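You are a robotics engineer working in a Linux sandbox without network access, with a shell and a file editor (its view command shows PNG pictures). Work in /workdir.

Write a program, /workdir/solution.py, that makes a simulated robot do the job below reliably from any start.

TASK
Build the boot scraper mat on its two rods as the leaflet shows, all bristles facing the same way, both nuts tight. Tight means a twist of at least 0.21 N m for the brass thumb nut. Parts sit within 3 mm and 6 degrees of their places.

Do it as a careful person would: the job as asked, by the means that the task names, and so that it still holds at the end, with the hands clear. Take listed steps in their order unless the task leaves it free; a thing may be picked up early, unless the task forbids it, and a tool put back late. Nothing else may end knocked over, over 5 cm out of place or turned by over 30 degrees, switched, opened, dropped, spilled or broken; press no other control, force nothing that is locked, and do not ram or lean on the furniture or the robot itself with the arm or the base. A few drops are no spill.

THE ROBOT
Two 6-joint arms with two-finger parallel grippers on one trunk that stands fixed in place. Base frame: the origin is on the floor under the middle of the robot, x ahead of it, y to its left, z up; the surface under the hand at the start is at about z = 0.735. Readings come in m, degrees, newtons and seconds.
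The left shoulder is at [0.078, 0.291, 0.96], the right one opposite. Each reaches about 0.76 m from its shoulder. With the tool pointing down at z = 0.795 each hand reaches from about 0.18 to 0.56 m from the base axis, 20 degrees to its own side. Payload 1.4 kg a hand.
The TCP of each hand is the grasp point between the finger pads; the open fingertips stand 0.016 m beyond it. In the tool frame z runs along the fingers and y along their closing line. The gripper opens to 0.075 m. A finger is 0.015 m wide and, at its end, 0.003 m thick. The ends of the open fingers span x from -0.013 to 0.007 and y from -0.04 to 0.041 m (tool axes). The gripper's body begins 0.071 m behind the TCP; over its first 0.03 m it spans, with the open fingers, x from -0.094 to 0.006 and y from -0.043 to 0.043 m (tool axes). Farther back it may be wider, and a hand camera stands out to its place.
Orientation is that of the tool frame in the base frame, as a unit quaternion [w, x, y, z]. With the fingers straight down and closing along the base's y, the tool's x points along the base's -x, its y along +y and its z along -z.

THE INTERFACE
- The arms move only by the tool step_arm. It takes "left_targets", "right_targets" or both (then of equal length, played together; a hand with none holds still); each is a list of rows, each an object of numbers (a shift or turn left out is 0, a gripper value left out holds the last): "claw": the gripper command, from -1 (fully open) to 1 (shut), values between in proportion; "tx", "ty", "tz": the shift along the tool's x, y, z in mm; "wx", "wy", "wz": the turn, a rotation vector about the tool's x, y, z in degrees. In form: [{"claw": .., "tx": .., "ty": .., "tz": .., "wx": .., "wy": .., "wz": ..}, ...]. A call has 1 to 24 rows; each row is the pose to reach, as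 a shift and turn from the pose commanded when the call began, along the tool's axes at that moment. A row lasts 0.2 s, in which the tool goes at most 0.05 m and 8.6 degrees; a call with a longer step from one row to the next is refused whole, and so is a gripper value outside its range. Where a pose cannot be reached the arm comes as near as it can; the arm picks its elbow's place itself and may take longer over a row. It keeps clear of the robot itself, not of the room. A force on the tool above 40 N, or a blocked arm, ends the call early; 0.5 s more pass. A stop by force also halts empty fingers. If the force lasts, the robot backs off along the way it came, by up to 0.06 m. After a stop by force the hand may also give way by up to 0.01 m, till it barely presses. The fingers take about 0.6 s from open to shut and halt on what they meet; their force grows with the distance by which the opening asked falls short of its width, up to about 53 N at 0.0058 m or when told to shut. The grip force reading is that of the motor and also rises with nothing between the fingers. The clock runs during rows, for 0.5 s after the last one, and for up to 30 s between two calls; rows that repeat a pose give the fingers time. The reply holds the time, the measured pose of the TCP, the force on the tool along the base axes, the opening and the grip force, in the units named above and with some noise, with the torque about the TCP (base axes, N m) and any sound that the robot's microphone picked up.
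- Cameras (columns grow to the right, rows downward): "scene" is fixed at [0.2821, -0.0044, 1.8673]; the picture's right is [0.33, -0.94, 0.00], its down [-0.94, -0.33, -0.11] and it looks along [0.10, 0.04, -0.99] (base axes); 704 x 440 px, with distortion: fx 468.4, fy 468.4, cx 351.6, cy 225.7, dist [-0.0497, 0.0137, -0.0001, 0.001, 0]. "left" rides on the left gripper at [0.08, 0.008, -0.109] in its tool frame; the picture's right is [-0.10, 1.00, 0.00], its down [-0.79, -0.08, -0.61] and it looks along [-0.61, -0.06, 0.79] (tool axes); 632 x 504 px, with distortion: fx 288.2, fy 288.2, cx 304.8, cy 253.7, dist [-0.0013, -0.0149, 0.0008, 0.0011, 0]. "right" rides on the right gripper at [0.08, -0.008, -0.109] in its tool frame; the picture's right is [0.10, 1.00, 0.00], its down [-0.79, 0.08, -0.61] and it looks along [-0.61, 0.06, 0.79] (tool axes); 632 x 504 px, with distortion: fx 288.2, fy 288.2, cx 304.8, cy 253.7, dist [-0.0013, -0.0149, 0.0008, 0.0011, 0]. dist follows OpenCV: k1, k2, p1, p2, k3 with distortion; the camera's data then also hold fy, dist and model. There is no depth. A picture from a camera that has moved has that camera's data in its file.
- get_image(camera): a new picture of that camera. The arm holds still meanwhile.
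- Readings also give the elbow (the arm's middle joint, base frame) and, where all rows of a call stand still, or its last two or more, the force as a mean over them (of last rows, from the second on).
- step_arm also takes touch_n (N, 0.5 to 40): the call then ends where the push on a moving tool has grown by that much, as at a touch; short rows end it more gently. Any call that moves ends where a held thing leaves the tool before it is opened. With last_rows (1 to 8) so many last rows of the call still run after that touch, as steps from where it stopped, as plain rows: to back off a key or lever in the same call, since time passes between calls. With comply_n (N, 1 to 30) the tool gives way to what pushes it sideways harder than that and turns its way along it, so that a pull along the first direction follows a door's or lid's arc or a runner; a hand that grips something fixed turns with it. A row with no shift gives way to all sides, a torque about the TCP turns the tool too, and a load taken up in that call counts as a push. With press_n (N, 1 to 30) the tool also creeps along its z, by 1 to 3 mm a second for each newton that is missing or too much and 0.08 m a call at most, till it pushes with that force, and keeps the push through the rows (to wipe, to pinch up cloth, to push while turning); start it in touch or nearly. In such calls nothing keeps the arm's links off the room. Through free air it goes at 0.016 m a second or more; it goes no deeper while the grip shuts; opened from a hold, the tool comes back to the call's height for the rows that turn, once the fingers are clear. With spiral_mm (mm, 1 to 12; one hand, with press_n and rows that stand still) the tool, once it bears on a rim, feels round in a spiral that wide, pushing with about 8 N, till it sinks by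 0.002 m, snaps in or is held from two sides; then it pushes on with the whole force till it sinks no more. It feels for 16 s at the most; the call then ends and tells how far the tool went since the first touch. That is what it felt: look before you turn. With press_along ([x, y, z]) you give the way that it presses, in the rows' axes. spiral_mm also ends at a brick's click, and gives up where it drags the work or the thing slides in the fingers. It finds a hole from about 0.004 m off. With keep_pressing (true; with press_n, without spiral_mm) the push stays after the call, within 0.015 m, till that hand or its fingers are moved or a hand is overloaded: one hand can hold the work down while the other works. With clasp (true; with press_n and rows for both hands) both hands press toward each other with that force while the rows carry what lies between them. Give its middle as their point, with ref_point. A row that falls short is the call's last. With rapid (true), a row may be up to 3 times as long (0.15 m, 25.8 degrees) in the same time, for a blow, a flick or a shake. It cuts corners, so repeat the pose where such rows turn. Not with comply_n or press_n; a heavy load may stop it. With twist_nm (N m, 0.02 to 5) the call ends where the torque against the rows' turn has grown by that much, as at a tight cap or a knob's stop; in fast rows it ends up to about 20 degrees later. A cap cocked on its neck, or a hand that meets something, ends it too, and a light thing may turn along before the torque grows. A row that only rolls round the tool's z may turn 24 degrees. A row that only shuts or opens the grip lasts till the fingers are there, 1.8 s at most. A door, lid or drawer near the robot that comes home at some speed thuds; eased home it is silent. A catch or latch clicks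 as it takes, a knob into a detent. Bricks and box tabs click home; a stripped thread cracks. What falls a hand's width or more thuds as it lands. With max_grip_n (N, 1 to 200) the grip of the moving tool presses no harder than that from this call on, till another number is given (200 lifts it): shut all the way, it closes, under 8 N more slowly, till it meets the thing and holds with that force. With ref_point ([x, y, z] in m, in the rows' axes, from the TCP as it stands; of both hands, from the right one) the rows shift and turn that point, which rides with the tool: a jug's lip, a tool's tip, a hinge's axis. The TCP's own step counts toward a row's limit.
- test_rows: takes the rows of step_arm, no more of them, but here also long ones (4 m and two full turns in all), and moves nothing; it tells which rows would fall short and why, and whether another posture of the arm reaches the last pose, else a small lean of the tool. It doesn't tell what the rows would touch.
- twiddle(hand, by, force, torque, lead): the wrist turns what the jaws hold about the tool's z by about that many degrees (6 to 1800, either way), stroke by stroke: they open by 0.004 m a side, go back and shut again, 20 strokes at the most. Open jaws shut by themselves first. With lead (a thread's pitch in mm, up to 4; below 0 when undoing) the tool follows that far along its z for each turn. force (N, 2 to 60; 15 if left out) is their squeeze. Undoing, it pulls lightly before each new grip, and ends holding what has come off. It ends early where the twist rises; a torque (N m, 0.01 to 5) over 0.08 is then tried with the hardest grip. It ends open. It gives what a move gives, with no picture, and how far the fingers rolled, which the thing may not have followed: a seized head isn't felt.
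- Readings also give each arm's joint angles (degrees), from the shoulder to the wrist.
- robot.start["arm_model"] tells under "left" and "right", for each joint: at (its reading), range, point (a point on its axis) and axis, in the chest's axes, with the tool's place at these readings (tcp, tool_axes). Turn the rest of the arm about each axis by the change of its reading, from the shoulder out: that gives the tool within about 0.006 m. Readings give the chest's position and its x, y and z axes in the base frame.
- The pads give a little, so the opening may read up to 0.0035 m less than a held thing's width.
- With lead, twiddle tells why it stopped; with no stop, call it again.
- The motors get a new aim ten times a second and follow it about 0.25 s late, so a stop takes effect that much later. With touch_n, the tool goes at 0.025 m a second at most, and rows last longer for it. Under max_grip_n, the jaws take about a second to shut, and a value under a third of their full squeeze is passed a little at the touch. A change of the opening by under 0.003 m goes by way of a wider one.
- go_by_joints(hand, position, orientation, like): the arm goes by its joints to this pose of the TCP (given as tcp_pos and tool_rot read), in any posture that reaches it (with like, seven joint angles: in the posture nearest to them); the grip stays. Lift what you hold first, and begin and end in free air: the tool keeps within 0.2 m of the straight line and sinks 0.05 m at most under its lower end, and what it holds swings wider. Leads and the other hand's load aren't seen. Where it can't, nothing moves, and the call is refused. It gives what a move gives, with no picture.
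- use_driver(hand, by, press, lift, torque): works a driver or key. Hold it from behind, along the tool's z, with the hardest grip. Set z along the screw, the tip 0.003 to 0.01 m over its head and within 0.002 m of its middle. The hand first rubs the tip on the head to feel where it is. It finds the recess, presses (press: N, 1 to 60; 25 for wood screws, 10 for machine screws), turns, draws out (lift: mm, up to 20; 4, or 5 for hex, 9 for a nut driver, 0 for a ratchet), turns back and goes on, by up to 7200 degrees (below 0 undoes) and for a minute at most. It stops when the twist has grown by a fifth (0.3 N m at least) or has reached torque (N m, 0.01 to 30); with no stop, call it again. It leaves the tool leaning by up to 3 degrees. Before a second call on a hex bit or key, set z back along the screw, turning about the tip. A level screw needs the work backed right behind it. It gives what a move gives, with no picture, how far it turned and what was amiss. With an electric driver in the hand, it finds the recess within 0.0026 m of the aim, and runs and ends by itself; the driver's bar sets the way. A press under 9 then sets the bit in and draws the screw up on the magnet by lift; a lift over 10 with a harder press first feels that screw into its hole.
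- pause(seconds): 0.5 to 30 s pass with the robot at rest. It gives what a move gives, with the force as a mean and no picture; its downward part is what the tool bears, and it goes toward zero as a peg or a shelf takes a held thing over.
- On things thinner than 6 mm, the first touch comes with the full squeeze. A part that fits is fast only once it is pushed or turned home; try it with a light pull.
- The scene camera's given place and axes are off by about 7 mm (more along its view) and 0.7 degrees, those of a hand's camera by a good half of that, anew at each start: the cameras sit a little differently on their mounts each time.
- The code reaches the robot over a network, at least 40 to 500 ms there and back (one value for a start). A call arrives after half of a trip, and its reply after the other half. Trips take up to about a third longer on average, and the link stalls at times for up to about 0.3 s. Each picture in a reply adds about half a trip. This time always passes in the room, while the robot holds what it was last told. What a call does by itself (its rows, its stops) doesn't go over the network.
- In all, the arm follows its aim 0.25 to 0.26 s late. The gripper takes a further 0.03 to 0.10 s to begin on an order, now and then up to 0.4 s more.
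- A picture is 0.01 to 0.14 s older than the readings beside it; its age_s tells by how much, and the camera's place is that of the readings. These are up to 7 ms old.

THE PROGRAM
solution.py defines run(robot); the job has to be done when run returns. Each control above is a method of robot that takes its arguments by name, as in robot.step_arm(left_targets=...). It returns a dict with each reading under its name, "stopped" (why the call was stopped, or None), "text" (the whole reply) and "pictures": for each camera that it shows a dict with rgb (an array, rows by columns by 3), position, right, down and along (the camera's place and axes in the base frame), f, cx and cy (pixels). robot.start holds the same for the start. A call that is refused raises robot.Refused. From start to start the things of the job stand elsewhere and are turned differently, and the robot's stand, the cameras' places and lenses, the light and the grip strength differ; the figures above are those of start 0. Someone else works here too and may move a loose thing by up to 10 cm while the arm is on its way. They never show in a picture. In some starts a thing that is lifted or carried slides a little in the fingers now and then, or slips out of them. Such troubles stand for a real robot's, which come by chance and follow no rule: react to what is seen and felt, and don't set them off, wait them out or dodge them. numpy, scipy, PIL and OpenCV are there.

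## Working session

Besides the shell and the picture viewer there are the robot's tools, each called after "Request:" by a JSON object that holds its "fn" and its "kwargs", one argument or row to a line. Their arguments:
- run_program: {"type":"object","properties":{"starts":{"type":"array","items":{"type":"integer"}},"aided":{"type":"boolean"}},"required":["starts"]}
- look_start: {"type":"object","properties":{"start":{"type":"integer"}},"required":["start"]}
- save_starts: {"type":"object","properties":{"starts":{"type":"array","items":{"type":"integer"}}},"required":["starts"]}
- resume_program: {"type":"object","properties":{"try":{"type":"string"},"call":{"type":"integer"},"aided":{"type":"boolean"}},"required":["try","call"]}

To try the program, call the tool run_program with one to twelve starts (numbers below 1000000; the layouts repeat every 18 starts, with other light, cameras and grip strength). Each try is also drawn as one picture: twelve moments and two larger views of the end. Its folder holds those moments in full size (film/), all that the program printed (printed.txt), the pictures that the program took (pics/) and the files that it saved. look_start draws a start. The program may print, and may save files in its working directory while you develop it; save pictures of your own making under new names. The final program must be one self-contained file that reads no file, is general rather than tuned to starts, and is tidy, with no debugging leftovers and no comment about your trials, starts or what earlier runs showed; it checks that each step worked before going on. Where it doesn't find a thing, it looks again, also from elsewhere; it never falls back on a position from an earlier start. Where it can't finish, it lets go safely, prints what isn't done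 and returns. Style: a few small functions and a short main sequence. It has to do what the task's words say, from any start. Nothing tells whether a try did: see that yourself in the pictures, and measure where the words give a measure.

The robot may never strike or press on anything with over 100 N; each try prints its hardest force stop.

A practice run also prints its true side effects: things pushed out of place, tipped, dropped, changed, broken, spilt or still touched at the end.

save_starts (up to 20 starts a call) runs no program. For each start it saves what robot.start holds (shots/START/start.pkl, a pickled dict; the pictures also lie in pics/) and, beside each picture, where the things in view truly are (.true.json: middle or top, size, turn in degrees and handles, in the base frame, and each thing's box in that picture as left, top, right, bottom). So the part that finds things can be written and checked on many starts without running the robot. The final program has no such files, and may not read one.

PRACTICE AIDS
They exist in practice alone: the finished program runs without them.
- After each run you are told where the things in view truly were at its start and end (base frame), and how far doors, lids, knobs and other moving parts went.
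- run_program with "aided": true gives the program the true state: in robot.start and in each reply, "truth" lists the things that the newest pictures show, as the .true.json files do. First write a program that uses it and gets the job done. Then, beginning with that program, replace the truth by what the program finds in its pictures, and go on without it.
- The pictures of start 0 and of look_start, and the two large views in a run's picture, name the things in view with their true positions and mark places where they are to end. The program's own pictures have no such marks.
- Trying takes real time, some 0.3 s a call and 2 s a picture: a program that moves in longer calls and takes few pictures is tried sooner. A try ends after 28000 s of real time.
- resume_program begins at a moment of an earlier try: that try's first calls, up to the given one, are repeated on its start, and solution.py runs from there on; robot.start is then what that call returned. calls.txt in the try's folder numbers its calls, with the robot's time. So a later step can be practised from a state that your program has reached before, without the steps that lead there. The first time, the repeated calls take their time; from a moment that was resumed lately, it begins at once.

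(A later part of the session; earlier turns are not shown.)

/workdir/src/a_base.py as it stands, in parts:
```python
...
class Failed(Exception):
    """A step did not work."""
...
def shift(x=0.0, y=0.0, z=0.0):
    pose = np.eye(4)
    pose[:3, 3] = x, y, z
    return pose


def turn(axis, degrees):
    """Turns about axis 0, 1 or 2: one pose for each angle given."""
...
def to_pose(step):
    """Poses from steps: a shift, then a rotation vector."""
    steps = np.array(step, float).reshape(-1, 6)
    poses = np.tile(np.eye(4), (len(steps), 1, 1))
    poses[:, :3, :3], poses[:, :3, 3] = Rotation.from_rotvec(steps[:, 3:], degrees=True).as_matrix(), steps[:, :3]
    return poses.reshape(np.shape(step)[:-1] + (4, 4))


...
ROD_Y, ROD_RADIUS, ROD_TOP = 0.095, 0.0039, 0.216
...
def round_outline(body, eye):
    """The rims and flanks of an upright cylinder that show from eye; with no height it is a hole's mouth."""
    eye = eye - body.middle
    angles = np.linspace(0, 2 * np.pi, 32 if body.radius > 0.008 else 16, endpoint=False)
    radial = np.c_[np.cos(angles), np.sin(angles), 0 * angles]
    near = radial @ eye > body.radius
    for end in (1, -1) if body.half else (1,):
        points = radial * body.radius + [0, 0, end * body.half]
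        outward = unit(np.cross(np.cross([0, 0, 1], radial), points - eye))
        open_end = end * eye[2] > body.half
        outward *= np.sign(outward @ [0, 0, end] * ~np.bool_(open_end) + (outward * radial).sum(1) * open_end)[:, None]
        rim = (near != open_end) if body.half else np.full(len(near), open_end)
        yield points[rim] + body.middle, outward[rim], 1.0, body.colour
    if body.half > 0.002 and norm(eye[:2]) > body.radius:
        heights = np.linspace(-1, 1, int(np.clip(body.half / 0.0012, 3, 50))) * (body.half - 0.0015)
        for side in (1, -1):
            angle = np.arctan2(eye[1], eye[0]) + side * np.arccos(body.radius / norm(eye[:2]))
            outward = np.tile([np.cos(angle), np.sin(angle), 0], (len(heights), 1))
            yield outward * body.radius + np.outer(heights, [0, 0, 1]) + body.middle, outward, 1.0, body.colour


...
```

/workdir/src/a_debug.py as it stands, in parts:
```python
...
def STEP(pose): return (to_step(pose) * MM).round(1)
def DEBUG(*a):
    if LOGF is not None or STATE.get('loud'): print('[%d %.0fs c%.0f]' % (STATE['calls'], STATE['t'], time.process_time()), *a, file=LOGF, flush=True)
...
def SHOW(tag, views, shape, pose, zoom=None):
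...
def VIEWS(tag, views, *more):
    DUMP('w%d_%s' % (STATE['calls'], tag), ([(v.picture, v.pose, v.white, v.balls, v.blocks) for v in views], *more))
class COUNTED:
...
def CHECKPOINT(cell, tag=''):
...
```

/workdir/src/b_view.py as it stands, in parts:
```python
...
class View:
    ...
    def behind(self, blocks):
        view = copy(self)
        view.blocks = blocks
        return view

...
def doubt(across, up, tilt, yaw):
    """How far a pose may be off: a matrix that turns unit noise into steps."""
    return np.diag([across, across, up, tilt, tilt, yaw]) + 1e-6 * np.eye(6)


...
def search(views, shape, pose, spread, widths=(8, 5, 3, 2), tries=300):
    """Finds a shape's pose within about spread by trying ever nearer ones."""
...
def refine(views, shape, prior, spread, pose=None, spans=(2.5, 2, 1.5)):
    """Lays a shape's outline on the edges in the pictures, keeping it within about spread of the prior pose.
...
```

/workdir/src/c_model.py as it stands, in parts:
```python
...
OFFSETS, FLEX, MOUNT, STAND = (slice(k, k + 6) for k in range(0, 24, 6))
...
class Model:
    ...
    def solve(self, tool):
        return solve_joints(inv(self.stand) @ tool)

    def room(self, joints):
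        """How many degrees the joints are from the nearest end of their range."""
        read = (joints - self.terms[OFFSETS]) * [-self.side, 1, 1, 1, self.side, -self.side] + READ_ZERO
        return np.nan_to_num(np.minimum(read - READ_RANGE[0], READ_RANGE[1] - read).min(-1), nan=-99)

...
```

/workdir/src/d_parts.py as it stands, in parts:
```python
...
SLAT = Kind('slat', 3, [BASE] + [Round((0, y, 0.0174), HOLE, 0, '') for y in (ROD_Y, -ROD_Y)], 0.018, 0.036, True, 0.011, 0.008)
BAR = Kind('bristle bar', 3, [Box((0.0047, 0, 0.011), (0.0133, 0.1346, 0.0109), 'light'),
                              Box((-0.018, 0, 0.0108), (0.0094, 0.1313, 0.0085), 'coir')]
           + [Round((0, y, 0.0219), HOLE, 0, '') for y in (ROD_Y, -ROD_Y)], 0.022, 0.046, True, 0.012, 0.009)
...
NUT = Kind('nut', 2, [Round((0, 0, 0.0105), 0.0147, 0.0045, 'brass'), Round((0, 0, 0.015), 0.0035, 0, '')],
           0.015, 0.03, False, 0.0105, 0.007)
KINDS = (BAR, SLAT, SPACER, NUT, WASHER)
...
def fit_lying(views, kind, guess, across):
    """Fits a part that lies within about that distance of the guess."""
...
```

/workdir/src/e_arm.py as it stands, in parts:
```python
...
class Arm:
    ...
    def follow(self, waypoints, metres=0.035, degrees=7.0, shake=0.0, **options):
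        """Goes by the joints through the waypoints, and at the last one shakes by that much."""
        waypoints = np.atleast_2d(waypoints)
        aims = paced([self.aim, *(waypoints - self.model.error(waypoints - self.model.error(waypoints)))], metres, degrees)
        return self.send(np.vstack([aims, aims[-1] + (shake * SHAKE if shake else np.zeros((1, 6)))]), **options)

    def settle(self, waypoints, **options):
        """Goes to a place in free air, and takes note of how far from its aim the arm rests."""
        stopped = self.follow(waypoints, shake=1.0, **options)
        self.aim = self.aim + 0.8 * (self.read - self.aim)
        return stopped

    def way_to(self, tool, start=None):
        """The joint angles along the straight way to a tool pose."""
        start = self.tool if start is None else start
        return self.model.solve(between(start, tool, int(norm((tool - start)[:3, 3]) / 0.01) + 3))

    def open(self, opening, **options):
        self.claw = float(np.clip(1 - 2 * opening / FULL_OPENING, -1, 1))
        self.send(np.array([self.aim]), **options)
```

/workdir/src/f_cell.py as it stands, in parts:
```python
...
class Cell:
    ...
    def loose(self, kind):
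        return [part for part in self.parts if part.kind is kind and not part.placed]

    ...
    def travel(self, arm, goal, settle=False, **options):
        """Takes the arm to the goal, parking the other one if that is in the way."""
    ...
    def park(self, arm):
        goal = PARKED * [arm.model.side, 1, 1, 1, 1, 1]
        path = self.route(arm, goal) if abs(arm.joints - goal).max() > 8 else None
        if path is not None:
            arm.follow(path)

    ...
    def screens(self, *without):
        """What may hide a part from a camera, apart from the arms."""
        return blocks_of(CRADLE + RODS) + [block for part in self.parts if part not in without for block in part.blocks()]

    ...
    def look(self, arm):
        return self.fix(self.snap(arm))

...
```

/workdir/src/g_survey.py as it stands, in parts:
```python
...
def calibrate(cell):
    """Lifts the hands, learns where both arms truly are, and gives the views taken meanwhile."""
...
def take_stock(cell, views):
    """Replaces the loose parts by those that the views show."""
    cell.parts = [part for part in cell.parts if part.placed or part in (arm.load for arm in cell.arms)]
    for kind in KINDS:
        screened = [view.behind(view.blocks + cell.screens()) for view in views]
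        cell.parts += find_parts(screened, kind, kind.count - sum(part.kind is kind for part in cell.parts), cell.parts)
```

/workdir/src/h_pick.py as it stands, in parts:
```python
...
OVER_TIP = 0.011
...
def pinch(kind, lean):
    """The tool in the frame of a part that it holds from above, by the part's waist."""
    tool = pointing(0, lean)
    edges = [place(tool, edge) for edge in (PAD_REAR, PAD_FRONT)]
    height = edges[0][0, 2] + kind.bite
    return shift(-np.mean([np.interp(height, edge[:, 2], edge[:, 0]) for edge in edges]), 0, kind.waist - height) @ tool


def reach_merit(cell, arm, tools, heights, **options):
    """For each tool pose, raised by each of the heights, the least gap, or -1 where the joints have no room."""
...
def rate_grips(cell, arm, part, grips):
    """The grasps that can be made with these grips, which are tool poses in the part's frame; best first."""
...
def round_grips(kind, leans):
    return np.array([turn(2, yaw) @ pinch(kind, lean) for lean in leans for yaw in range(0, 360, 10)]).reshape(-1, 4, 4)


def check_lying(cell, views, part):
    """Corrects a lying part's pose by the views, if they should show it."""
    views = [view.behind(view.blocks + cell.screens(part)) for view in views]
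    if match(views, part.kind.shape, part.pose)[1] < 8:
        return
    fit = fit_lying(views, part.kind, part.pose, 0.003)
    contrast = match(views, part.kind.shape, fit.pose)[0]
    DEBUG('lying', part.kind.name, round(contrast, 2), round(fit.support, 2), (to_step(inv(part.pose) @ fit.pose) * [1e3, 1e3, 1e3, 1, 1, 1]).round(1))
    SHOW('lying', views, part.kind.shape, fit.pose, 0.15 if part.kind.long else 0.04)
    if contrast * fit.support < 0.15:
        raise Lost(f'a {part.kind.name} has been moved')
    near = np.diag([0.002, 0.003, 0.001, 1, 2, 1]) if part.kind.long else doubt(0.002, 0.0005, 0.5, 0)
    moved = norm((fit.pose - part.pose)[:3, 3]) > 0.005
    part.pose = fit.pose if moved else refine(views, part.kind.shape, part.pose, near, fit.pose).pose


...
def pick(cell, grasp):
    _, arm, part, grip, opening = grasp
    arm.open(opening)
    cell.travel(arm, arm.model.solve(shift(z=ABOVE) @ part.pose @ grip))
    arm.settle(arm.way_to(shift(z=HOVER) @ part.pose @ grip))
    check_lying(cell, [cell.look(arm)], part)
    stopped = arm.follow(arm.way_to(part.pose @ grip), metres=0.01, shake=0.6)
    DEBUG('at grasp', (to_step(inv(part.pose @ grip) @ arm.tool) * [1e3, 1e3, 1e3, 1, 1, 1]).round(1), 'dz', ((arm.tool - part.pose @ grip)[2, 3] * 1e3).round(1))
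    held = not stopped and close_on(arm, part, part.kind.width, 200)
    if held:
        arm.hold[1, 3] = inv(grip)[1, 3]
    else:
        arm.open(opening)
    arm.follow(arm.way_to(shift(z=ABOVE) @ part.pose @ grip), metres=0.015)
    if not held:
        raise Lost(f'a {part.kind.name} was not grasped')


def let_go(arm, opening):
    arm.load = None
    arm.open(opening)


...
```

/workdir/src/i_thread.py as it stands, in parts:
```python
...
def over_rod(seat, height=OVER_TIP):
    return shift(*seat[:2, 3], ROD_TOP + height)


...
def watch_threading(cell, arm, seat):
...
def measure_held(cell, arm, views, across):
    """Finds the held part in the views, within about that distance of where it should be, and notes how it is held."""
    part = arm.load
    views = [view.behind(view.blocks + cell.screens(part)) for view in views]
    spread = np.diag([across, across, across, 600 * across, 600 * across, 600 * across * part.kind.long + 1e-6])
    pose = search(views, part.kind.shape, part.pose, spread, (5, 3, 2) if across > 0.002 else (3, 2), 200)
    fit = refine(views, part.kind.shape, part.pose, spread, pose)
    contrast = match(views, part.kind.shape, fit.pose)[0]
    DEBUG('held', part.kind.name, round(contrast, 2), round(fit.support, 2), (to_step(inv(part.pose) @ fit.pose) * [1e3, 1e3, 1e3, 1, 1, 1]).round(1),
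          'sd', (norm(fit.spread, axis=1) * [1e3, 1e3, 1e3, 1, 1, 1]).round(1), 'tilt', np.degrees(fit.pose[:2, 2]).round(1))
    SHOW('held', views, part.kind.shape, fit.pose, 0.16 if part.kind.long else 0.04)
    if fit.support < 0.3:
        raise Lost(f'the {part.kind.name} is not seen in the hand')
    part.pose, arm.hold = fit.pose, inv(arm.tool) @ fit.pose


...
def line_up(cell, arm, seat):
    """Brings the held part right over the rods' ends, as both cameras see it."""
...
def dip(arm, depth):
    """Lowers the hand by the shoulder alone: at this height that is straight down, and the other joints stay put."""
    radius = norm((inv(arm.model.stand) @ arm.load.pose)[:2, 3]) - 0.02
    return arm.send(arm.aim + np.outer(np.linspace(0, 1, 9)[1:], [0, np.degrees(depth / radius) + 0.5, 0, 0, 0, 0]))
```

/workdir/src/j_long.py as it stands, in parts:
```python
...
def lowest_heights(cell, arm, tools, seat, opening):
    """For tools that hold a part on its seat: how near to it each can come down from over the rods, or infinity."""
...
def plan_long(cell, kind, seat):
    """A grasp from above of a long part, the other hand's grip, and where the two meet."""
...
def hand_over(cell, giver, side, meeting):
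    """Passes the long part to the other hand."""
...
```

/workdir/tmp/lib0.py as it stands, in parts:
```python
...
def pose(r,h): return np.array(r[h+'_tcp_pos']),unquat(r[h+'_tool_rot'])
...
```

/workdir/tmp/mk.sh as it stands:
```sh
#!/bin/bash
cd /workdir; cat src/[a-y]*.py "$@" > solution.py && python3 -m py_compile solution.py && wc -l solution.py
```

```bash
cd /workdir && python3 - <<'E'
p='/workdir/src/a_base.py'; s=open(p).read()
s=s.replace('''        yield points[rim] + body.middle, outward[rim], 1.0, body.colour
''','''        yield points[rim] + body.middle, outward[rim], 1.0, body.colour
        if open_end and body.half > 0.004 and body.radius > 0.008:
            yield points[near] + body.middle, outward[near], 0.4, ''
''')
open(p,'w').write(s)
p='/workdir/src/h_pick.py'; s=open(p).read()
s=s.replace('''    fit = fit_lying(views, part.kind, part.pose, 0.003)
''','''    VIEWS('lying', views, part.kind.name, part.pose)
    near = np.diag([0.002, 0.003, 0.001, 1, 2, 1]) if part.kind.long else doubt(0.002, 0.0005, 0.5, 0)
    fit = max(refine(views, part.kind.shape, part.pose, near, spans=(4, 3, 2, 1.5)), fit_lying(views, part.kind, part.pose, 0.003),
              key=lambda fit: fit.support)
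''').replace('''    near = np.diag([0.002, 0.003, 0.001, 1, 2, 1]) if part.kind.long else doubt(0.002, 0.0005, 0.5, 0)
    moved''','''    moved''').replace('contrast * fit.support < 0.15','contrast * fit.support < 0.1')
s=s.replace('''    if held:
        arm.hold[1, 3] = inv(grip)[1, 3]
''','''    if held:
        arm.hold = shift(y=-(arm.hold @ inv(grip @ shift()) @ grip @ [0.018 * part.kind.long - part.kind.width / 2 * part.kind.long, grip[1, 3] * part.kind.long, part.kind.waist, 1])[1]) @ arm.hold
''')
s=s.replace("(arm.hold @ inv(grip @ shift()) @ grip @ [0.018 * part.kind.long - part.kind.width / 2 * part.kind.long, grip[1, 3] * part.kind.long, part.kind.waist, 1])[1]","(arm.hold @ grip)[1, 3]")
open(p,'w').write(s)
p='/workdir/src/i_thread.py'; s=open(p).read()
s=s.replace('''    spread = np.diag([across, across, across, 600''','''    VIEWS('held', views, part.kind.name, part.pose)
    spread = np.diag([across, across, across, 600''')
open(p,'w').write(s)
E
grep -n "arm.hold = shift" src/h_pick.py
cat > tmp/x3.py <<'E'


def both(cell, arm): return [cell.look(arm), cell.look(arm.other)]


def try_long(cell, kind, z):
    seat = shift(z=z)
    grasp, side, meeting = plan_long(cell, kind, seat)
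    DEBUG('plan', grasp.arm.name, grasp.merit, STEP(grasp.grip), STEP(side), STEP(meeting))
    cell.park(grasp.arm.other)
    pick(cell, grasp)
    hand_over(cell, grasp.arm, side, meeting)
    arm, part = grasp.arm.other, grasp.part
    CHECKPOINT(cell, 'handed')
    cell.travel(arm, arm.model.solve(over_rod(seat, 0.03) @ inv(arm.hold)))
    arm.settle(arm.model.solve(over_rod(seat) @ inv(arm.hold)))
    watch_threading(cell, arm, seat)
    goal = line_up(cell, arm, seat)
    CHECKPOINT(cell, 'lined up')
    dip(arm, OVER_TIP + 0.012)
    DEBUG('after dip', STEP(inv(goal) @ part.pose))
    measure_held(cell, arm, both(cell, arm), 0.003)
    DEBUG('seen', STEP(inv(goal) @ part.pose))
    if part.pose[2, 3] > ROD_TOP - 0.004:
        raise Failed('not on')
    tool = seat @ inv(arm.hold)
    height = min(lowest_heights(cell, arm, tool[None], seat, kind.height + 0.008)[0], part.pose[2, 3] - z)
    DEBUG('height', height)
    low = shift(z=height) @ tool
    arm.follow(arm.way_to(low, shift(z=part.pose[2, 3] - z) @ tool), metres=0.01, shake=0.4)
    DEBUG('low', STEP(inv(seat) @ part.pose))
    measure_held(cell, arm, both(cell, arm), 0.003)
    let_go(arm, kind.height + 0.008)
    arm.follow(arm.way_to(low @ BACK, low), metres=0.01)
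    part.pose = seat
    views = [view.behind(view.blocks + cell.screens(part)) for view in both(cell, arm)]
    VIEWS('seated', views, kind.name, seat)
    fit = refine(views, kind.shape, seat, doubt(0.001, 0.003, 1, 0.3), search(views, kind.shape, seat, doubt(0.001, 0.003, 1, 0.3)))
    SHOW('seated', views, kind.shape, fit.pose, 0.16)
    DEBUG('seated', fit.support, STEP(inv(seat) @ fit.pose))
    part.placed = True
    print(kind.name, 'on', round(fit.support, 2), STEP(inv(seat) @ fit.pose))


def nut_test(cell):
    arm, seat = cell.arms[1], shift(0, -ROD_Y, 0.204)
    grasp = max((g for p in cell.loose(NUT) for g in rate_grips(cell, arm, p, round_grips(NUT, [42]))[:1]), key=lambda g: g.merit)
    cell.park(arm.other)
    pick(cell, grasp)
    part = grasp.part
    yaws = np.arange(-180, 180, 5)
    grip = pinch(NUT, 42)
    part.pose = part.pose @ grasp.grip @ inv(grip); arm.hold = inv(arm.tool) @ part.pose
    ok = reach_merit(cell, arm, over_rod(seat) @ turn(2, yaws) @ inv(arm.hold), (0.01, 0, -0.02), cargo=NOTHING, without=[]) > 0.003
    ok = arm.model.room(arm.model.solve(over_rod(seat) @ turn(2, yaws) @ inv(arm.hold))) > 10
    first, last = yaws[ok].max(), yaws[ok].min()
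    DEBUG('yaws', first, last)
    cell.travel(arm, arm.model.solve(over_rod(seat, 0.03) @ turn(2, first) @ inv(arm.hold)))
    arm.settle(arm.model.solve(over_rod(seat) @ turn(2, first) @ inv(arm.hold)))
    watch_threading(cell, arm, seat)
    goal = line_up(cell, arm, seat)
    CHECKPOINT(cell, 'nut lined up')
    dip(arm, OVER_TIP + 0.006)
    measure_held(cell, arm, both(cell, arm), 0.003)
    DEBUG('seen', STEP(inv(over_rod(seat, 0)) @ part.pose))


def run(robot):
    cell = Cell(COUNTED(robot))
    views = calibrate(cell)
    VIEWS('survey', views)
    take_stock(cell, views)
    del views
    CHECKPOINT(cell, 'survey')
    x, y = (cell.arms[0].model.fixture @ to_pose(cell.arms[0].model.terms[STAND]))[:2, 3]
    print([sum(p.kind is k for p in cell.parts) for k in KINDS], x, y)
    if abs(x - 0.476) < 0.02 and abs(y + 0.035) < 0.02:
        nut_test(cell)
    else:
        try_long(cell, BAR, 0.018)
        try_long(cell, SLAT, 0.04)
E
tmp/mk.sh tmp/x3.py
```

```text
93:        arm.hold = shift(y=-(arm.hold @ grip)[1, 3]) @ arm.hold
1470 solution.py
```

Request:
{"fn": "run_program", "kwargs": {
  "starts": [0,17,4]
}}

```text
start 0: the program crashed; ended at 126 s after 53 calls; force stops 0; side effects: mat nut0 is still touched; picture: runs/008_start0/film.png
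truly, at the start (base frame, m): coir bristle bar middle [0.441, 0.174, 0.758], turned 0.0 degrees; black spacer middle [0.369, -0.096, 0.755], turned -55.0 degrees; black spacer middle [0.405, -0.018, 0.755], turned 128.0 degrees; dark wooden slat middle [0.442, -0.245, 0.756], turned 0.0 degrees; black spacer middle [0.319, -0.116, 0.755], turned 42.0 degrees; black spacer middle [0.278, -0.261, 0.755], turned -95.0 degrees; coir bristle bar middle [0.441, 0.251, 0.758], turned 0.0 degrees; black spacer middle [0.313, -0.051, 0.755], turned -15.0 degrees; black spacer middle [0.275, 0.071, 0.755], turned -69.0 degrees; dark wooden slat middle [0.442, -0.315, 0.756], turned 0.0 degrees; black spacer middle [0.536, 0.048, 0.755], turned 137.0 degrees; black spacer middle [0.281, 0.003, 0.755], turned 103.0 degrees; coir bristle bar middle [0.441, 0.328, 0.758], turned 0.0 degrees; dark wooden slat middle [0.447, -0.429, 0.756], turned 178.0 degrees; wide washer middle [0.321, 0.107, 0.76], turned 90.0 degrees; wide washer middle [0.386, 0.107, 0.76], turned 90.0 degrees
truly, at the end (base frame, m): coir bristle bar middle [0.441, 0.174, 0.758], turned 0.0 degrees; black spacer middle [0.369, -0.096, 0.755], turned -55.0 degrees; black spacer middle [0.405, -0.018, 0.755], turned 128.0 degrees; dark wooden slat middle [0.442, -0.245, 0.756], turned 0.0 degrees; black spacer middle [0.319, -0.116, 0.755], turned 42.0 degrees; black spacer middle [0.278, -0.261, 0.755], turned -95.0 degrees; coir bristle bar middle [0.441, 0.251, 0.758], turned 0.0 degrees; black spacer middle [0.313, -0.051, 0.755], turned -15.0 degrees; black spacer middle [0.275, 0.071, 0.755], turned -69.0 degrees; dark wooden slat middle [0.442, -0.315, 0.756], turned 0.0 degrees; black spacer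 middle [0.536, 0.048, 0.755], turned 137.0 degrees; black spacer middle [0.281, 0.003, 0.755], turned 103.0 degrees; coir bristle bar middle [0.441, 0.328, 0.758], turned 0.0 degrees; dark wooden slat middle [0.447, -0.429, 0.756], turned 178.0 degrees; wide washer middle [0.321, 0.107, 0.76], turned 90.0 degrees; wide washer middle [0.386, 0.107, 0.76], turned 90.0 degrees
[3, 3, 8, 2, 1] 0.4790514322236897 -0.03018386944972684
Traceback (most recent call last):
  File "solution.py", line 1467, in run
    nut_test(cell)
    ~~~~~~~~^^^^^^
  File "solution.py", line 1450, in nut_test
    goal = line_up(cell, arm, seat)
  File "solution.py", line 1285, in line_up
    measure_held(cell, arm, views, 0.0015 if attempt else 0.004)
    ~~~~~~~~~~~~^^^^^^^^^^^^^^^^^^^^^^^^^^^^^^^^^^^^^^^^^^^^^^^^
  File "solution.py", line 1256, in measure_held
    raise Lost(f'the {part.kind.name} is not seen in the hand')
<run_path>.Lost: the nut is not seen in the hand

start 17: the program crashed; ended at 90 s after 42 calls; force stops 0; side effects: mat coir0 is still touched; picture: runs/008_start17/film.png
truly, at the start (base frame, m): coir bristle bar middle [0.541, 0.224, 0.758], turned 0.0 degrees; black spacer middle [0.631, 0.013, 0.755], turned -160.0 degrees; black spacer middle [0.489, 0.105, 0.755], turned 117.0 degrees; dark wooden slat middle [0.542, -0.195, 0.756], turned 0.0 degrees; black spacer middle [0.636, 0.061, 0.755], turned 172.0 degrees; black spacer middle [0.418, -0.318, 0.755], turned -102.0 degrees; coir bristle bar middle [0.541, 0.301, 0.758], turned 0.0 degrees; black spacer middle [0.401, 0.094, 0.755], turned 169.0 degrees; black spacer middle [0.515, 0.051, 0.755], turned -156.0 degrees; dark wooden slat middle [0.542, -0.265, 0.756], turned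 0.0 degrees; black spacer middle [0.487, -0.013, 0.755], turned 90.0 degrees; black spacer middle [0.398, -0.147, 0.755], turned 28.0 degrees; coir bristle bar middle [0.538, 0.452, 0.746], turned -179.0 degrees; dark wooden slat middle [0.57, -0.41, 0.752], turned 15.0 degrees; wide washer middle [0.421, 0.157, 0.76], turned 90.0 degrees; wide washer middle [0.486, 0.157, 0.76], turned 90.0 degrees
truly, at the end (base frame, m): coir bristle bar middle [0.533, 0.226, 0.819], turned 0.0 degrees; black spacer middle [0.631, 0.013, 0.755], turned -160.0 degrees; black spacer middle [0.489, 0.105, 0.755], turned 117.0 degrees; dark wooden slat middle [0.542, -0.195, 0.756], turned 0.0 degrees; black spacer middle [0.636, 0.061, 0.755], turned 172.0 degrees; black spacer middle [0.418, -0.318, 0.755], turned -102.0 degrees; coir bristle bar middle [0.541, 0.301, 0.758], turned 0.0 degrees; black spacer middle [0.401, 0.094, 0.755], turned 169.0 degrees; black spacer middle [0.515, 0.051, 0.755], turned -156.0 degrees; dark wooden slat middle [0.542, -0.265, 0.756], turned 0.0 degrees; black spacer middle [0.487, -0.013, 0.755], turned 90.0 degrees; black spacer middle [0.398, -0.147, 0.755], turned 28.0 degrees; coir bristle bar middle [0.538, 0.452, 0.746], turned -179.0 degrees; dark wooden slat middle [0.57, -0.41, 0.752], turned 15.0 degrees; wide washer middle [0.421, 0.157, 0.76], turned 90.0 degrees; wide washer middle [0.486, 0.157, 0.76], turned 90.0 degrees
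[3, 3, 8, 2, 1] 0.579324827564794 0.017003231501591835
Traceback (most recent call last):
  File "solution.py", line 1469, in run
    try_long(cell, BAR, 0.018)
    ~~~~~~~~^^^^^^^^^^^^^^^^^^
  File "solution.py", line 1401, in try_long
    hand_over(cell, grasp.arm, side, meeting)
    ~~~~~~~~~^^^^^^^^^^^^^^^^^^^^^^^^^^^^^^^^
  File "solution.py", line 1380, in hand_over
    cell.travel(giver, giver.model.solve(meeting @ inv(giver.hold)))
    ~~~~~~~~~~~^^^^^^^^^^^^^^^^^^^^^^^^^^^^^^^^^^^^^^^^^^^^^^^^^^^^^
  File "solution.py", line 938, in travel
    raise Failed(f'no free way for the {arm.name} arm')
<run_path>.Failed: no free way for the left arm

start 4: the program crashed; ended at 163 s after 79 calls; force stops 0; side effects: mat coir0 is still touched; picture: runs/008_start4/film.png
truly, at the start (base frame, m): coir bristle bar middle [0.441, 0.124, 0.758], turned 0.0 degrees; black spacer middle [0.278, -0.033, 0.755], turned 58.0 degrees; black spacer middle [0.427, 0.062, 0.755], turned 71.0 degrees; dark wooden slat middle [0.442, -0.295, 0.756], turned 0.0 degrees; black spacer middle [0.536, -0.113, 0.755], turned 142.0 degrees; black spacer middle [0.334, -0.015, 0.755], turned 82.0 degrees; coir bristle bar middle [0.441, 0.201, 0.758], turned 0.0 degrees; black spacer middle [0.446, -0.25, 0.755], turned 91.0 degrees; black spacer middle [0.526, -0.161, 0.755], turned 112.0 degrees; dark wooden slat middle [0.442, -0.365, 0.756], turned 0.0 degrees; black spacer middle [0.395, -0.087, 0.755], turned 63.0 degrees; black spacer middle [0.339, -0.156, 0.755], turned 143.0 degrees; coir bristle bar middle [0.441, 0.278, 0.758], turned 0.0 degrees; dark wooden slat middle [0.386, -0.511, 0.754], turned 40.0 degrees; wide washer middle [0.321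, 0.057, 0.76], turned 90.0 degrees; wide washer middle [0.386, 0.057, 0.76], turned 90.0 degrees
truly, at the end (base frame, m): coir bristle bar middle [0.485, -0.124, 0.972], turned -91.0 degrees; black spacer middle [0.278, -0.033, 0.755], turned 58.0 degrees; black spacer middle [0.427, 0.062, 0.755], turned 71.0 degrees; dark wooden slat middle [0.442, -0.295, 0.756], turned 0.0 degrees; black spacer middle [0.536, -0.113, 0.755], turned 142.0 degrees; black spacer middle [0.334, -0.015, 0.755], turned 82.0 degrees; coir bristle bar middle [0.441, 0.201, 0.758], turned 0.0 degrees; black spacer middle [0.446, -0.25, 0.755], turned 91.0 degrees; black spacer middle [0.526, -0.161, 0.755], turned 112.0 degrees; dark wooden slat middle [0.442, -0.365, 0.756], turned 0.0 degrees; black spacer middle [0.395, -0.087, 0.755], turned 63.0 degrees; black spacer middle [0.339, -0.156, 0.755], turned 143.0 degrees; coir bristle bar middle [0.441, 0.278, 0.758], turned 0.0 degrees; dark wooden slat middle [0.386, -0.511, 0.754], turned 40.0 degrees; wide washer middle [0.321, 0.057, 0.76], turned 90.0 degrees; wide washer middle [0.386, 0.057, 0.76], turned 90.0 degrees
[3, 1, 7, 2, 1] 0.4811790401254945 -0.083304795979049
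Traceback (most recent call last):
  File "solution.py", line 1469, in run
    try_long(cell, BAR, 0.018)
    ~~~~~~~~^^^^^^^^^^^^^^^^^^
  File "solution.py", line 1414, in try_long
    raise Failed('not on')
<run_path>.Failed: not on
```

```bash
cd /workdir; for s in 0 17 4; do echo == $s; grep -v "show" runs/008_start$s/debug.txt | awk '/bristle bar /||f{f=1;print}' | grep -v -E "^\[[0-9]+ [0-9]+s c[0-9]+\] (spacer|nut|bristle bar) 0\.[01]" | cut -c1-190 | (if [ $s = 4 ]; then cat; else grep -v -E "\] (spacer|bristle bar|slat) 0"; fi); done
```

```text
== 0
[37 71s c21] nut 0.71 0.85 0.83 True [50.4 30.3  0.8  0.2 -0.4 -0. ]
[37 71s c21] nut 0.44 0.59 0.75 True [ -53.6 -337.3    0.1   -0.    -0.1    0. ]
[37 71s c21] washer 0.64 0.76 0.84 True [-154.9  142.6   12.1   -0.2   -0.2   -0. ]
[37 71s c21] washer 0.24 0.64 0.38 True [-84.7 147.9  12.1  -0.1   0.1  -0. ]
[38 87s c21]    send l 1  err [0.9 0.6 0.6] F [-0.5, -0.1, 0.7] M [0.08, -0.06, 0.02] w 0.075 
[38 87s c21] CHECKPOINT 38 survey
[39 88s c21]    send r 1  err [ 1.5 -1.  -3.4] F [0.6, 1.1, 1.0] M [-0.01, 0.0, 0.0] w 0.0482 
[40 93s c21]    send r 22  err [-0.5  0.3 -1.8] F [1.2, -0.4, -0.6] M [0.01, 0.04, 0.01] w 0.0482 
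[41 98s c21]    send r 19  err [-1.7  0.2 -0.4] F [0.1, -0.8, -0.3] M [-0.01, -0.04, -0.04] w 0.0482 
[42 98s c21] fix right 0.87 [-1.4 -0.4 -3.4 -0.3  0.3  0.1]
[42 98s c21] lying nut 0.45 0.72 [ 1.9 -0.2  0.3 -0.1  0.1 -0. ]
[43 103s c21]    send r 19  err [ 0.4 -0.1 -0.3] F [-0.8, -0.7, 0.1] M [0.02, 0.01, -0.03] w 0.0482 
[43 103s c21] at grasp [-0.1 -0.2  0.5 -0.3  0.1 -0.1] dz -0.3
[44 104s c22]    send r 1 {'max_grip_n': 200} err [ 0.6  0.4 -0.3] F [-0.6, 0.6, 0.6] M [-0.01, -0.04, 0.0] w 0.0285 
[44 104s c22] closed nut 0.0285 53.1
[45 108s c22]    send r 11  err [-4.9  2.  -7. ] F [1.6, 0.1, -1.8] M [-0.01, -0.07, -0.04] w 0.0285 
[45 108s c22] yaws 90 -45
[46 111s c22]    send r 13  err [-1.8 -3.7  0.3] F [-0.6, -0.4, -0.9] M [0.0, 0.0, -0.01] w 0.0285 
[47 115s c22]    send r 14  err [-0.4 -1.  -1.2] F [0.5, -0.4, 0.2] M [0.01, -0.01, 0.0] w 0.0285 
[47 115s c22] watch left 160 5 0.42 [-0.15  0.06  0.14] [-37.  19.  -6.  42.  -3. -95.]
[48 119s c22]    send l 17  err [-1.7  2.3  0.5] F [-0.5, 0.0, 0.5] M [0.02, 0.01, -0.01] w 0.075 
[49 119s c22] fix right 0.7 [ 0.2 -1.4 -1.2 -0.2  0.1 -0. ]
[50 119s c22] fix left 0.93 [ 1.7 -3.1  1.6 -0.3 -0.1  0.1]
[50 119s c22] held nut 0.37 0.48 [-4.  -0.   0.8 -0.5  1.8  0. ] sd [0.3 0.3 0.1 1.2 0.9 0. ] tilt [-0.4  2.1]
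[50 119s c22] rods 0.76 [-0. -0.  0.  0. -0. -0.]
[50 119s c22] offset 5.1 [-5.1  0.5 -0.4 -0.4  2.1  0. ]
[51 124s c22]    send r 14  err [ 0.1 -0.2  0.1] F [0.8, 0.1, -0.6] M [0.01, 0.01, 0.02] w 0.0285 
[51 124s c22]    by readings 0.2
[52 124s c22] fix right 0.66 [-0.5 -0.  -0.4 -0.   0.1  0.1]
[53 124s c23] fix left 0.92 [ 0.7 -1.9  0.9 -0.2 -0.   0.1]
[53 124s c23] held nut 0.45 0.25 [-1.3 -1.3 -0.8  0.2 -0.3  0. ] sd [0.3 0.3 0.2 0.8 0.7 0. ] tilt [ 0.3 -0.3]
== 17
[33 52s c20] nut 0.68 0.83 0.82 True [ -89.9 -143.8    0.3    0.    -0.     0. ]
[33 52s c20] nut 0.63 0.8 0.79 True [-150.3 -108.9    0.2    0.     0.     0. ]
[33 52s c20] washer 0.25 0.64 0.39 True [-153.8  146.2   10.2   -0.1   -0.2    0. ]
[33 52s c20] washer 0.23 0.67 0.35 True [-83.6 147.5  11.4  -0.1   0.1   0. ]
[34 66s c20]    send l 1  err [0.9 0.9 0.4] F [0.0, -0.2, 0.3] M [0.01, -0.03, 0.02] w 0.0751 
[34 66s c20] CHECKPOINT 34 survey
[34 66s c21] plan left 0.007911721833992044 [ -5.   54.6  20.4 110.4 110.4 -29.6] [ -7.5 -25.5  11.   52.4  90.7  90.7] [-171.2 -203.    71.1  -17.1    6.1   22.7]
[35 72s c21]    send r 23  err [ 1.4 -1.7  1.4] F [1.5, 0.7, 0.6] M [-0.04, 0.03, -0.06] w 0.0748 
[36 73s c21]    send l 1  err [0.5 0.2 0.1] F [-0.5, 0.5, -1.2] M [0.02, -0.01, 0.01] w 0.064 
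[37 77s c21]    send l 14  err [ 0.  -1.1  6.5] F [-0.6, -0.2, 0.4] M [0.05, 0.05, -0.01] w 0.064 
[38 81s c21]    send l 20  err [-1.9 -0.1 -2. ] F [-0.7, 0.1, -0.5] M [-0.02, 0.03, 0.01] w 0.064 
[39 81s c21] fix left 0.72 [ 1.  -0.3 -0.6  0.   0.3 -0. ]
[39 81s c21] lying bristle bar 0.63 0.83 [-0.5 -0.7 -0.7  0.   0.1 -0.1]
[40 86s c21]    send l 19  err [-0.9  0.4 -1.1] F [-0.2, -0.7, -0.1] M [0.0, -0.03, 0.03] w 0.064 
[40 86s c21] at grasp [ 1.3  0.4  0.5 -0.2  0.2 -0. ] dz -1.1
[41 88s c21]    send l 1 {'max_grip_n': 200} err [-0.5 -0.5 -0.7] F [-0.6, 0.3, 0.5] M [0.0, -0.03, -0.01] w 0.0451 
[41 88s c21] closed bristle bar 0.0451 53.8
[42 90s c21]    send l 11  err [ -8.6   1.9 -11.5] F [-0.1, 0.0, -2.1] M [0.01, 0.07, 0.02] w 0.0451 
== 4
[33 50s c12] bristle bar 0.48 0.7 0.69 True [-33.1 212.1  -2.1  -0.7   2.3  89.5]
[33 50s c12] bristle bar 0.3 0.65 0.46 True [-30.8 365.8  -9.6  -0.9   2.6  89.1]
[33 50s c12] bristle bar 0.29 0.56 0.51 True [-31.6 288.9  -6.7  -0.7   2.3  89.1]
[33 50s c15] slat 0.29 0.62 0.47 True [ -39.2 -210.     5.6   -0.9    0.6   88.8]
[33 50s c15] slat 0.2 0.58 0.34 True [ -43.3 -278.2   12.1   -2.4    3.5   88.3]
[33 50s c15] slat 0.11 0.45 0.25 True [ -98.5 -400.9    3.5    5.7  -12.2  125.9]
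[33 50s c15] slat 0.08 0.27 0.31 True [ -18.7 -346.3    5.2    0.5    0.5  127.6]
[33 50s c15] slat 0.02 0.1 0.25 False [ -31.3 -248.6    1.3   -0.1   -0.4  109.3]
[33 50s c15] slat 0.01 0.09 0.16 True [-100.2 -307.9    0.7    0.4    0.3   60. ]
[33 50s c15] slat 0.01 0.14 0.08 False [  80.5 -251.5    0.5    0.2   -0.    -2.6]
[33 50s c17] spacer 0.61 0.82 0.74 True [-49.  147.1   0.9   0.2  -0.4  -0. ]
[33 50s c17] spacer 0.61 0.76 0.8 True [-81.6  -0.    1.2   0.2  -0.4  -0. ]
[33 50s c17] spacer 0.57 0.77 0.74 True [ 59.5 -28.1  -0.2   0.2  -0.3   0. ]
[33 50s c17] spacer 0.52 0.74 0.71 True [-138.7  -67.6    2.2   -0.    -0.6   -0. ]
[33 50s c17] spacer 0.48 0.78 0.62 True [-141.4   72.7    1.3   -0.1   -0.3    0. ]
[33 50s c17] spacer 0.33 0.64 0.51 True [-197.7   56.1    1.4   -0.1   -0.2   -0. ]
[33 50s c17] spacer 0.32 0.62 0.51 True [ 49.5 -76.7  -0.7   0.2  -0.3   0. ]
[33 50s c17] spacer 0.23 0.57 0.4 True [ -31.6 -167.4   -1.3   -0.1    0.     0. ]
[33 50s c19] nut 0.55 0.77 0.72 True [-80.6  64.9   1.3   0.1   0.1   0. ]
[33 50s c19] nut 0.4 0.68 0.59 True [ -91.  -142.8    1.3   -0.3   -0.2    0. ]
[33 50s c19] washer 0.29 0.69 0.43 True [-148.6  147.8   12.6    0.     0.1   -0. ]
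[33 50s c19] washer 0.14 0.59 0.24 True [-91.5 145.9  11.7   0.    0.    0. ]
[34 65s c19]    send l 1  err [ 2.3  1.3 -1. ] F [0.4, 0.1, 0.7] M [0.02, 0.01, -0.01] w 0.0751 
[34 65s c19] CHECKPOINT 34 survey
[34 65s c20] plan left 0.00488866327829295 [ -5.  -46.7  20.3 119.3 119.3 -15.7] [ -7.5  25.5  11.  -52.4  90.7 -90.7] [-84.6 167.9 103.1   0.4  15.6 105.3]
[35 69s c20]    send r 13  err [ 3.6 -0.   1. ] F [0.4, 0.7, 0.9] M [0.0, 0.0, -0.01] w 0.0747 
[36 70s c20]    send l 1  err [ 2.5  0.8 -0.8] F [0.6, 0.1, 0.4] M [0.01, 0.0, 0.0] w 0.0642 
[37 73s c20]    send l 16  err [-4.1  0.5  2.1] F [-0.9, 0.4, 0.0] M [-0.01, 0.02, -0.01] w 0.0642 
[38 78s c20]    send l 20  err [-2.   0.9 -2.9] F [-0.1, 0.6, -0.2] M [0.0, 0.0, 0.01] w 0.0642 
[39 78s c20] fix left 0.67 [-0.8 -1.4 -1.4  0.1  0.3 -0.2]
[39 78s c20] lying bristle bar 0.74 0.88 [ 1.1  2.6  2.2 -1.1 -1.8  0.4]
[40 82s c21]    send l 18  err [ 2.  -1.   2.6] F [-0.8, 0.3, -0.4] M [0.04, 0.0, 0.02] w 0.0642 
[40 82s c21] at grasp [-2.6 -1.  -1.9  0.2 -0.4 -0.1] dz 2.6
[41 84s c21]    send l 1 {'max_grip_n': 200} err [ 1.9 -0.7  2.7] F [0.2, -0.3, -0.7] M [-0.02, 0.04, 0.03] w 0.0449 
[41 84s c21] closed bristle bar 0.0449 56.5
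[42 87s c21]    send l 11  err [ -2.2   1.  -11.3] F [1.0, 1.0, -2.8] M [-0.02, -0.08, 0.02] w 0.0449 
[43 88s c21]    send l 4  err [ 3.6  2.6 -8.8] F [2.4, -0.3, -1.7] M [0.05, -0.03, 0.0] w 0.0449 
[44 89s c21]    send r 1  err [ 2.6 -0.3  0.2] F [0.0, -0.2, 0.1] M [0.03, -0.01, -0.03] w 0.06 
[45 95s c21]    send r 24  err [ 3.7 -1.5  1.6] F [-0.3, -1.3, 1.2] M [-0.04, 0.0, -0.05] w 0.06 
[46 99s c21]    send r 17  err [0.8 0.2 0.6] F [0.3, 0.0, 0.5] M [-0.03, 0.04, -0.01] w 0.06 
[47 99s c21] fix left 0.83 [-1.3 -1.2  0.1 -0.2  0.1 -0.1]
[48 99s c21] fix right 0.17 [ 0.9  0.9  1.9  0.3 -0.2  0.1]
[48 99s c21] held bristle bar 0.37 0.58 [ 0.4  1.3  3.6  1.9  1.7 -0.3] sd [0.4 0.9 0.3 0.2 1.  0.1] tilt [ 9.7 11.6]
[49 104s c21]    send r 21  err [-0.3 -0.8 -2.1] F [-0.2, 0.6, -0.8] M [0.0, -0.04, -0.02] w 0.06 
[49 104s c21] at side [ 0.1  2.3  0.1 -0.2 -0.1  0.1]
[50 105s c21]    send r 1 {'max_grip_n': 200} err [1.2 0.6 4.1] F [-0.1, 0.0, 0.8] M [0.09, -0.13, -0.01] w 0.0213 
[50 105s c21] closed bristle bar 0.0213 57.0
[51 106s c21]    send l 1  err [ 1.1  1.9 -6.5] F [1.8, 0.4, -0.4] M [-0.01, -0.03, -0.03] w 0.0711 
[52 108s c21]    send l 9  err [ 0.2 -0.7 -6.4] F [0.0, 0.5, 0.0] M [-0.03, 0.02, -0.01] w 0.0711 
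[53 109s c21]    send l 1  err [ 0.2 -0.7 -6.3] F [0.5, -0.1, -0.7] M [0.02, -0.01, -0.02] w 0.0711 
[53 109s c21] CHECKPOINT 53 handed
[54 112s c21]    send l 14  err [3.1 2.6 0.6] F [1.6, 0.7, 0.8] M [0.04, -0.02, 0.0] w 0.0711 
[55 117s c22]    send r 18  err [-3.2  0.2 -3.5] F [-1.0, -1.1, -1.0] M [0.07, 0.01, 0.0] w 0.0212 
[56 120s c22]    send r 14  err [-1.8 -0.5 -4.4] F [-0.1, 0.6, -0.8] M [0.07, 0.0, -0.05] w 0.0212 
[56 120s c22] watch left 67 33 1.69 [0.08 0.28 0.16] [-14.  23. -24.  56. -50. 102.]
[57 126s c22]    send l 24  err [-1.8  3.6  4.2] F [-1.2, 0.6, 0.0] M [0.05, 0.04, -0.01] w 0.0711 
[58 126s c22]    send l 1  err [-1.8  3.5  4.2] F [-0.6, 1.8, -0.3] M [0.01, 0.01, -0.01] w 0.0711 
[59 126s c22] fix right 0.41 [ 5.   9.3  3.5  1.1 -1.2 -0.5]
[60 126s c22] fix left 0.73 [ 1.3  1.2 -0.8  0.2 -0.2  0.1]
[60 126s c22] held bristle bar 0.36 0.48 [-7.  -2.4 -0.1 -4.  -0.1  0.8] sd [0.6 1.7 0.2 0.2 0.9 0.3] tilt [0.2 4. ]
[60 126s c22] rods 0.38 [-0.   0.2 -0.1 -0.  -0.   0. ]
[60 126s c22] offset 10.0 [-8.9 -3.  -4.5 -4.   0.2  0.4]
[61 131s c22]    send r 15  err [ 0.9  0.2 -3.9] F [0.1, 1.0, -1.2] M [0.05, 0.04, 0.0] w 0.0212 
[61 131s c22]    by readings 1.5
[62 134s c22]    send r 14  err [0.4 0.1 2.8] F [-0.7, -0.2, -1.2] M [0.04, 0.03, 0.02] w 0.0212 
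[62 134s c22]    by readings 0.5
[63 134s c22] fix right 0.58 [ 0.8  1.7  0.7  0.1 -0.2  0. ]
[64 134s c23] fix left 0.69 [ 0.5  0.2 -0.4  0.1 -0.1  0. ]
[64 134s c23] held bristle bar 0.37 0.44 [0.9 0.  0.5 0.3 0.3 0.3] sd [0.5 1.3 0.2 0.1 0.7 0.3] tilt [-0.1 -0.7]
[64 134s c23] rods 0.41 [ 0.   0.1 -0.1 -0.  -0.   0. ]
[64 134s c23] offset 1.9 [ 1.3  0.1  3.2  0.7 -0.1  0.4]
[65 138s c23]    send r 14  err [-0.7 -0.4 -3.2] F [0.5, 0.4, -1.2] M [0.08, 0.02, -0.02] w 0.0212 
[65 138s c23]    by readings 0.9
[66 142s c23]    send r 14  err [-1.   0.8  1.7] F [-0.1, -0.9, -0.6] M [0.06, 0.02, -0.01] w 0.0212 
[66 142s c23]    by readings 1.4
[67 145s c23]    send r 14  err [0.8 0.3 2.3] F [-0.2, -0.4, -1.5] M [0.05, 0.04, 0.0] w 0.0212 
[67 145s c23]    by readings 1.0
[68 145s c23] fix right 0.58 [ 0.1  0.7  0.1  0.  -0.  -0. ]
[69 145s c23] fix left 0.69 [ 0.5  0.1 -0.3  0.1 -0.1 -0. ]
[69 145s c23] held bristle bar 0.36 0.45 [ 0.3  0.  -0.1  0.2  0.1 -0.1] sd [0.5 1.1 0.2 0.1 0.7 0.3] tilt [-0.2 -0.4]
[69 145s c23] rods 0.36 [ 0.   0.1 -0.1 -0.   0.  -0. ]
[69 145s c23] offset 1.3 [ 1.2  0.3  2.2  0.4 -0.2 -0. ]
[70 149s c23]    send r 14  err [-0.3 -0.2 -0.5] F [-0.9, -0.2, -1.5] M [0.08, 0.03, -0.01] w 0.0212 
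[70 149s c23]    by readings 0.5
[71 149s c23] fix right 0.52 [ 0.5  0.8  0.2  0.  -0.   0.1]
[72 149s c24] fix left 0.67 [ 0.4  0.  -0.2  0.1 -0.1 -0. ]
[72 149s c24] held bristle bar 0.37 0.51 [-0.  -1.   0.  -0.  -0.1  0.3] sd [0.5 1.  0.2 0.1 0.6 0.3] tilt [-0.1  0.1]
[72 149s c24] rods 0.22 [ 0.1  0.2 -0.1 -0.   0.   0. ]
[72 149s c24] offset 1.6 [-0.4 -1.3 -0.4 -0.1 -0.1  0.3]
[73 153s c24]    send r 14  err [-0.6  0.2 -0.1] F [-0.4, -1.0, -1.0] M [0.08, -0.01, -0.01] w 0.0212 
[73 153s c24]    by readings 0.8
[74 156s c24]    send r 14  err [ 0.9  0.4 -0.4] F [-0.4, -0.6, -0.5] M [0.03, 0.03, 0.0] w 0.0212 
[74 156s c24]    by readings 1.2
[75 159s c24]    send r 14  err [-0.5 -1.9 -2.9] F [0.9, -0.3, -1.6] M [0.07, -0.02, -0.03] w 0.0212 
[75 159s c24]    by readings 2.2
[76 160s c24]    send l 1  err [-1.9  2.2  4.5] F [0.4, 0.3, 1.0] M [-0.04, 0.02, 0.0] w 0.0711 
[76 160s c24] CHECKPOINT 76 lined up
[77 162s c24]    send r 8  err [ 0.3  0.4 16. ] F [-1.2, -1.8, 3.2] M [-0.03, 0.02, 0.1] w 0.0212 
[77 162s c24] after dip [ -0.4  -1.3 -11.   -1.8   1.4  -0.2]
[78 162s c24] fix right 0.46 [ 0.5  1.3  1.   0.2 -0.2 -0.1]
[79 162s c24] fix left 0.64 [ 0.4  0.1 -0.2  0.1 -0.   0. ]
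[79 162s c24] held bristle bar 0.34 0.46 [-2.2  0.2 -0.9 -0.2 -0.  -0.2] sd [0.6 1.3 0.2 0.1 0.9 0.3] tilt [1.4 2. ]
[79 162s c24] seen [ -2.6  -1.1 -11.8  -2.    1.4  -0.4]
```

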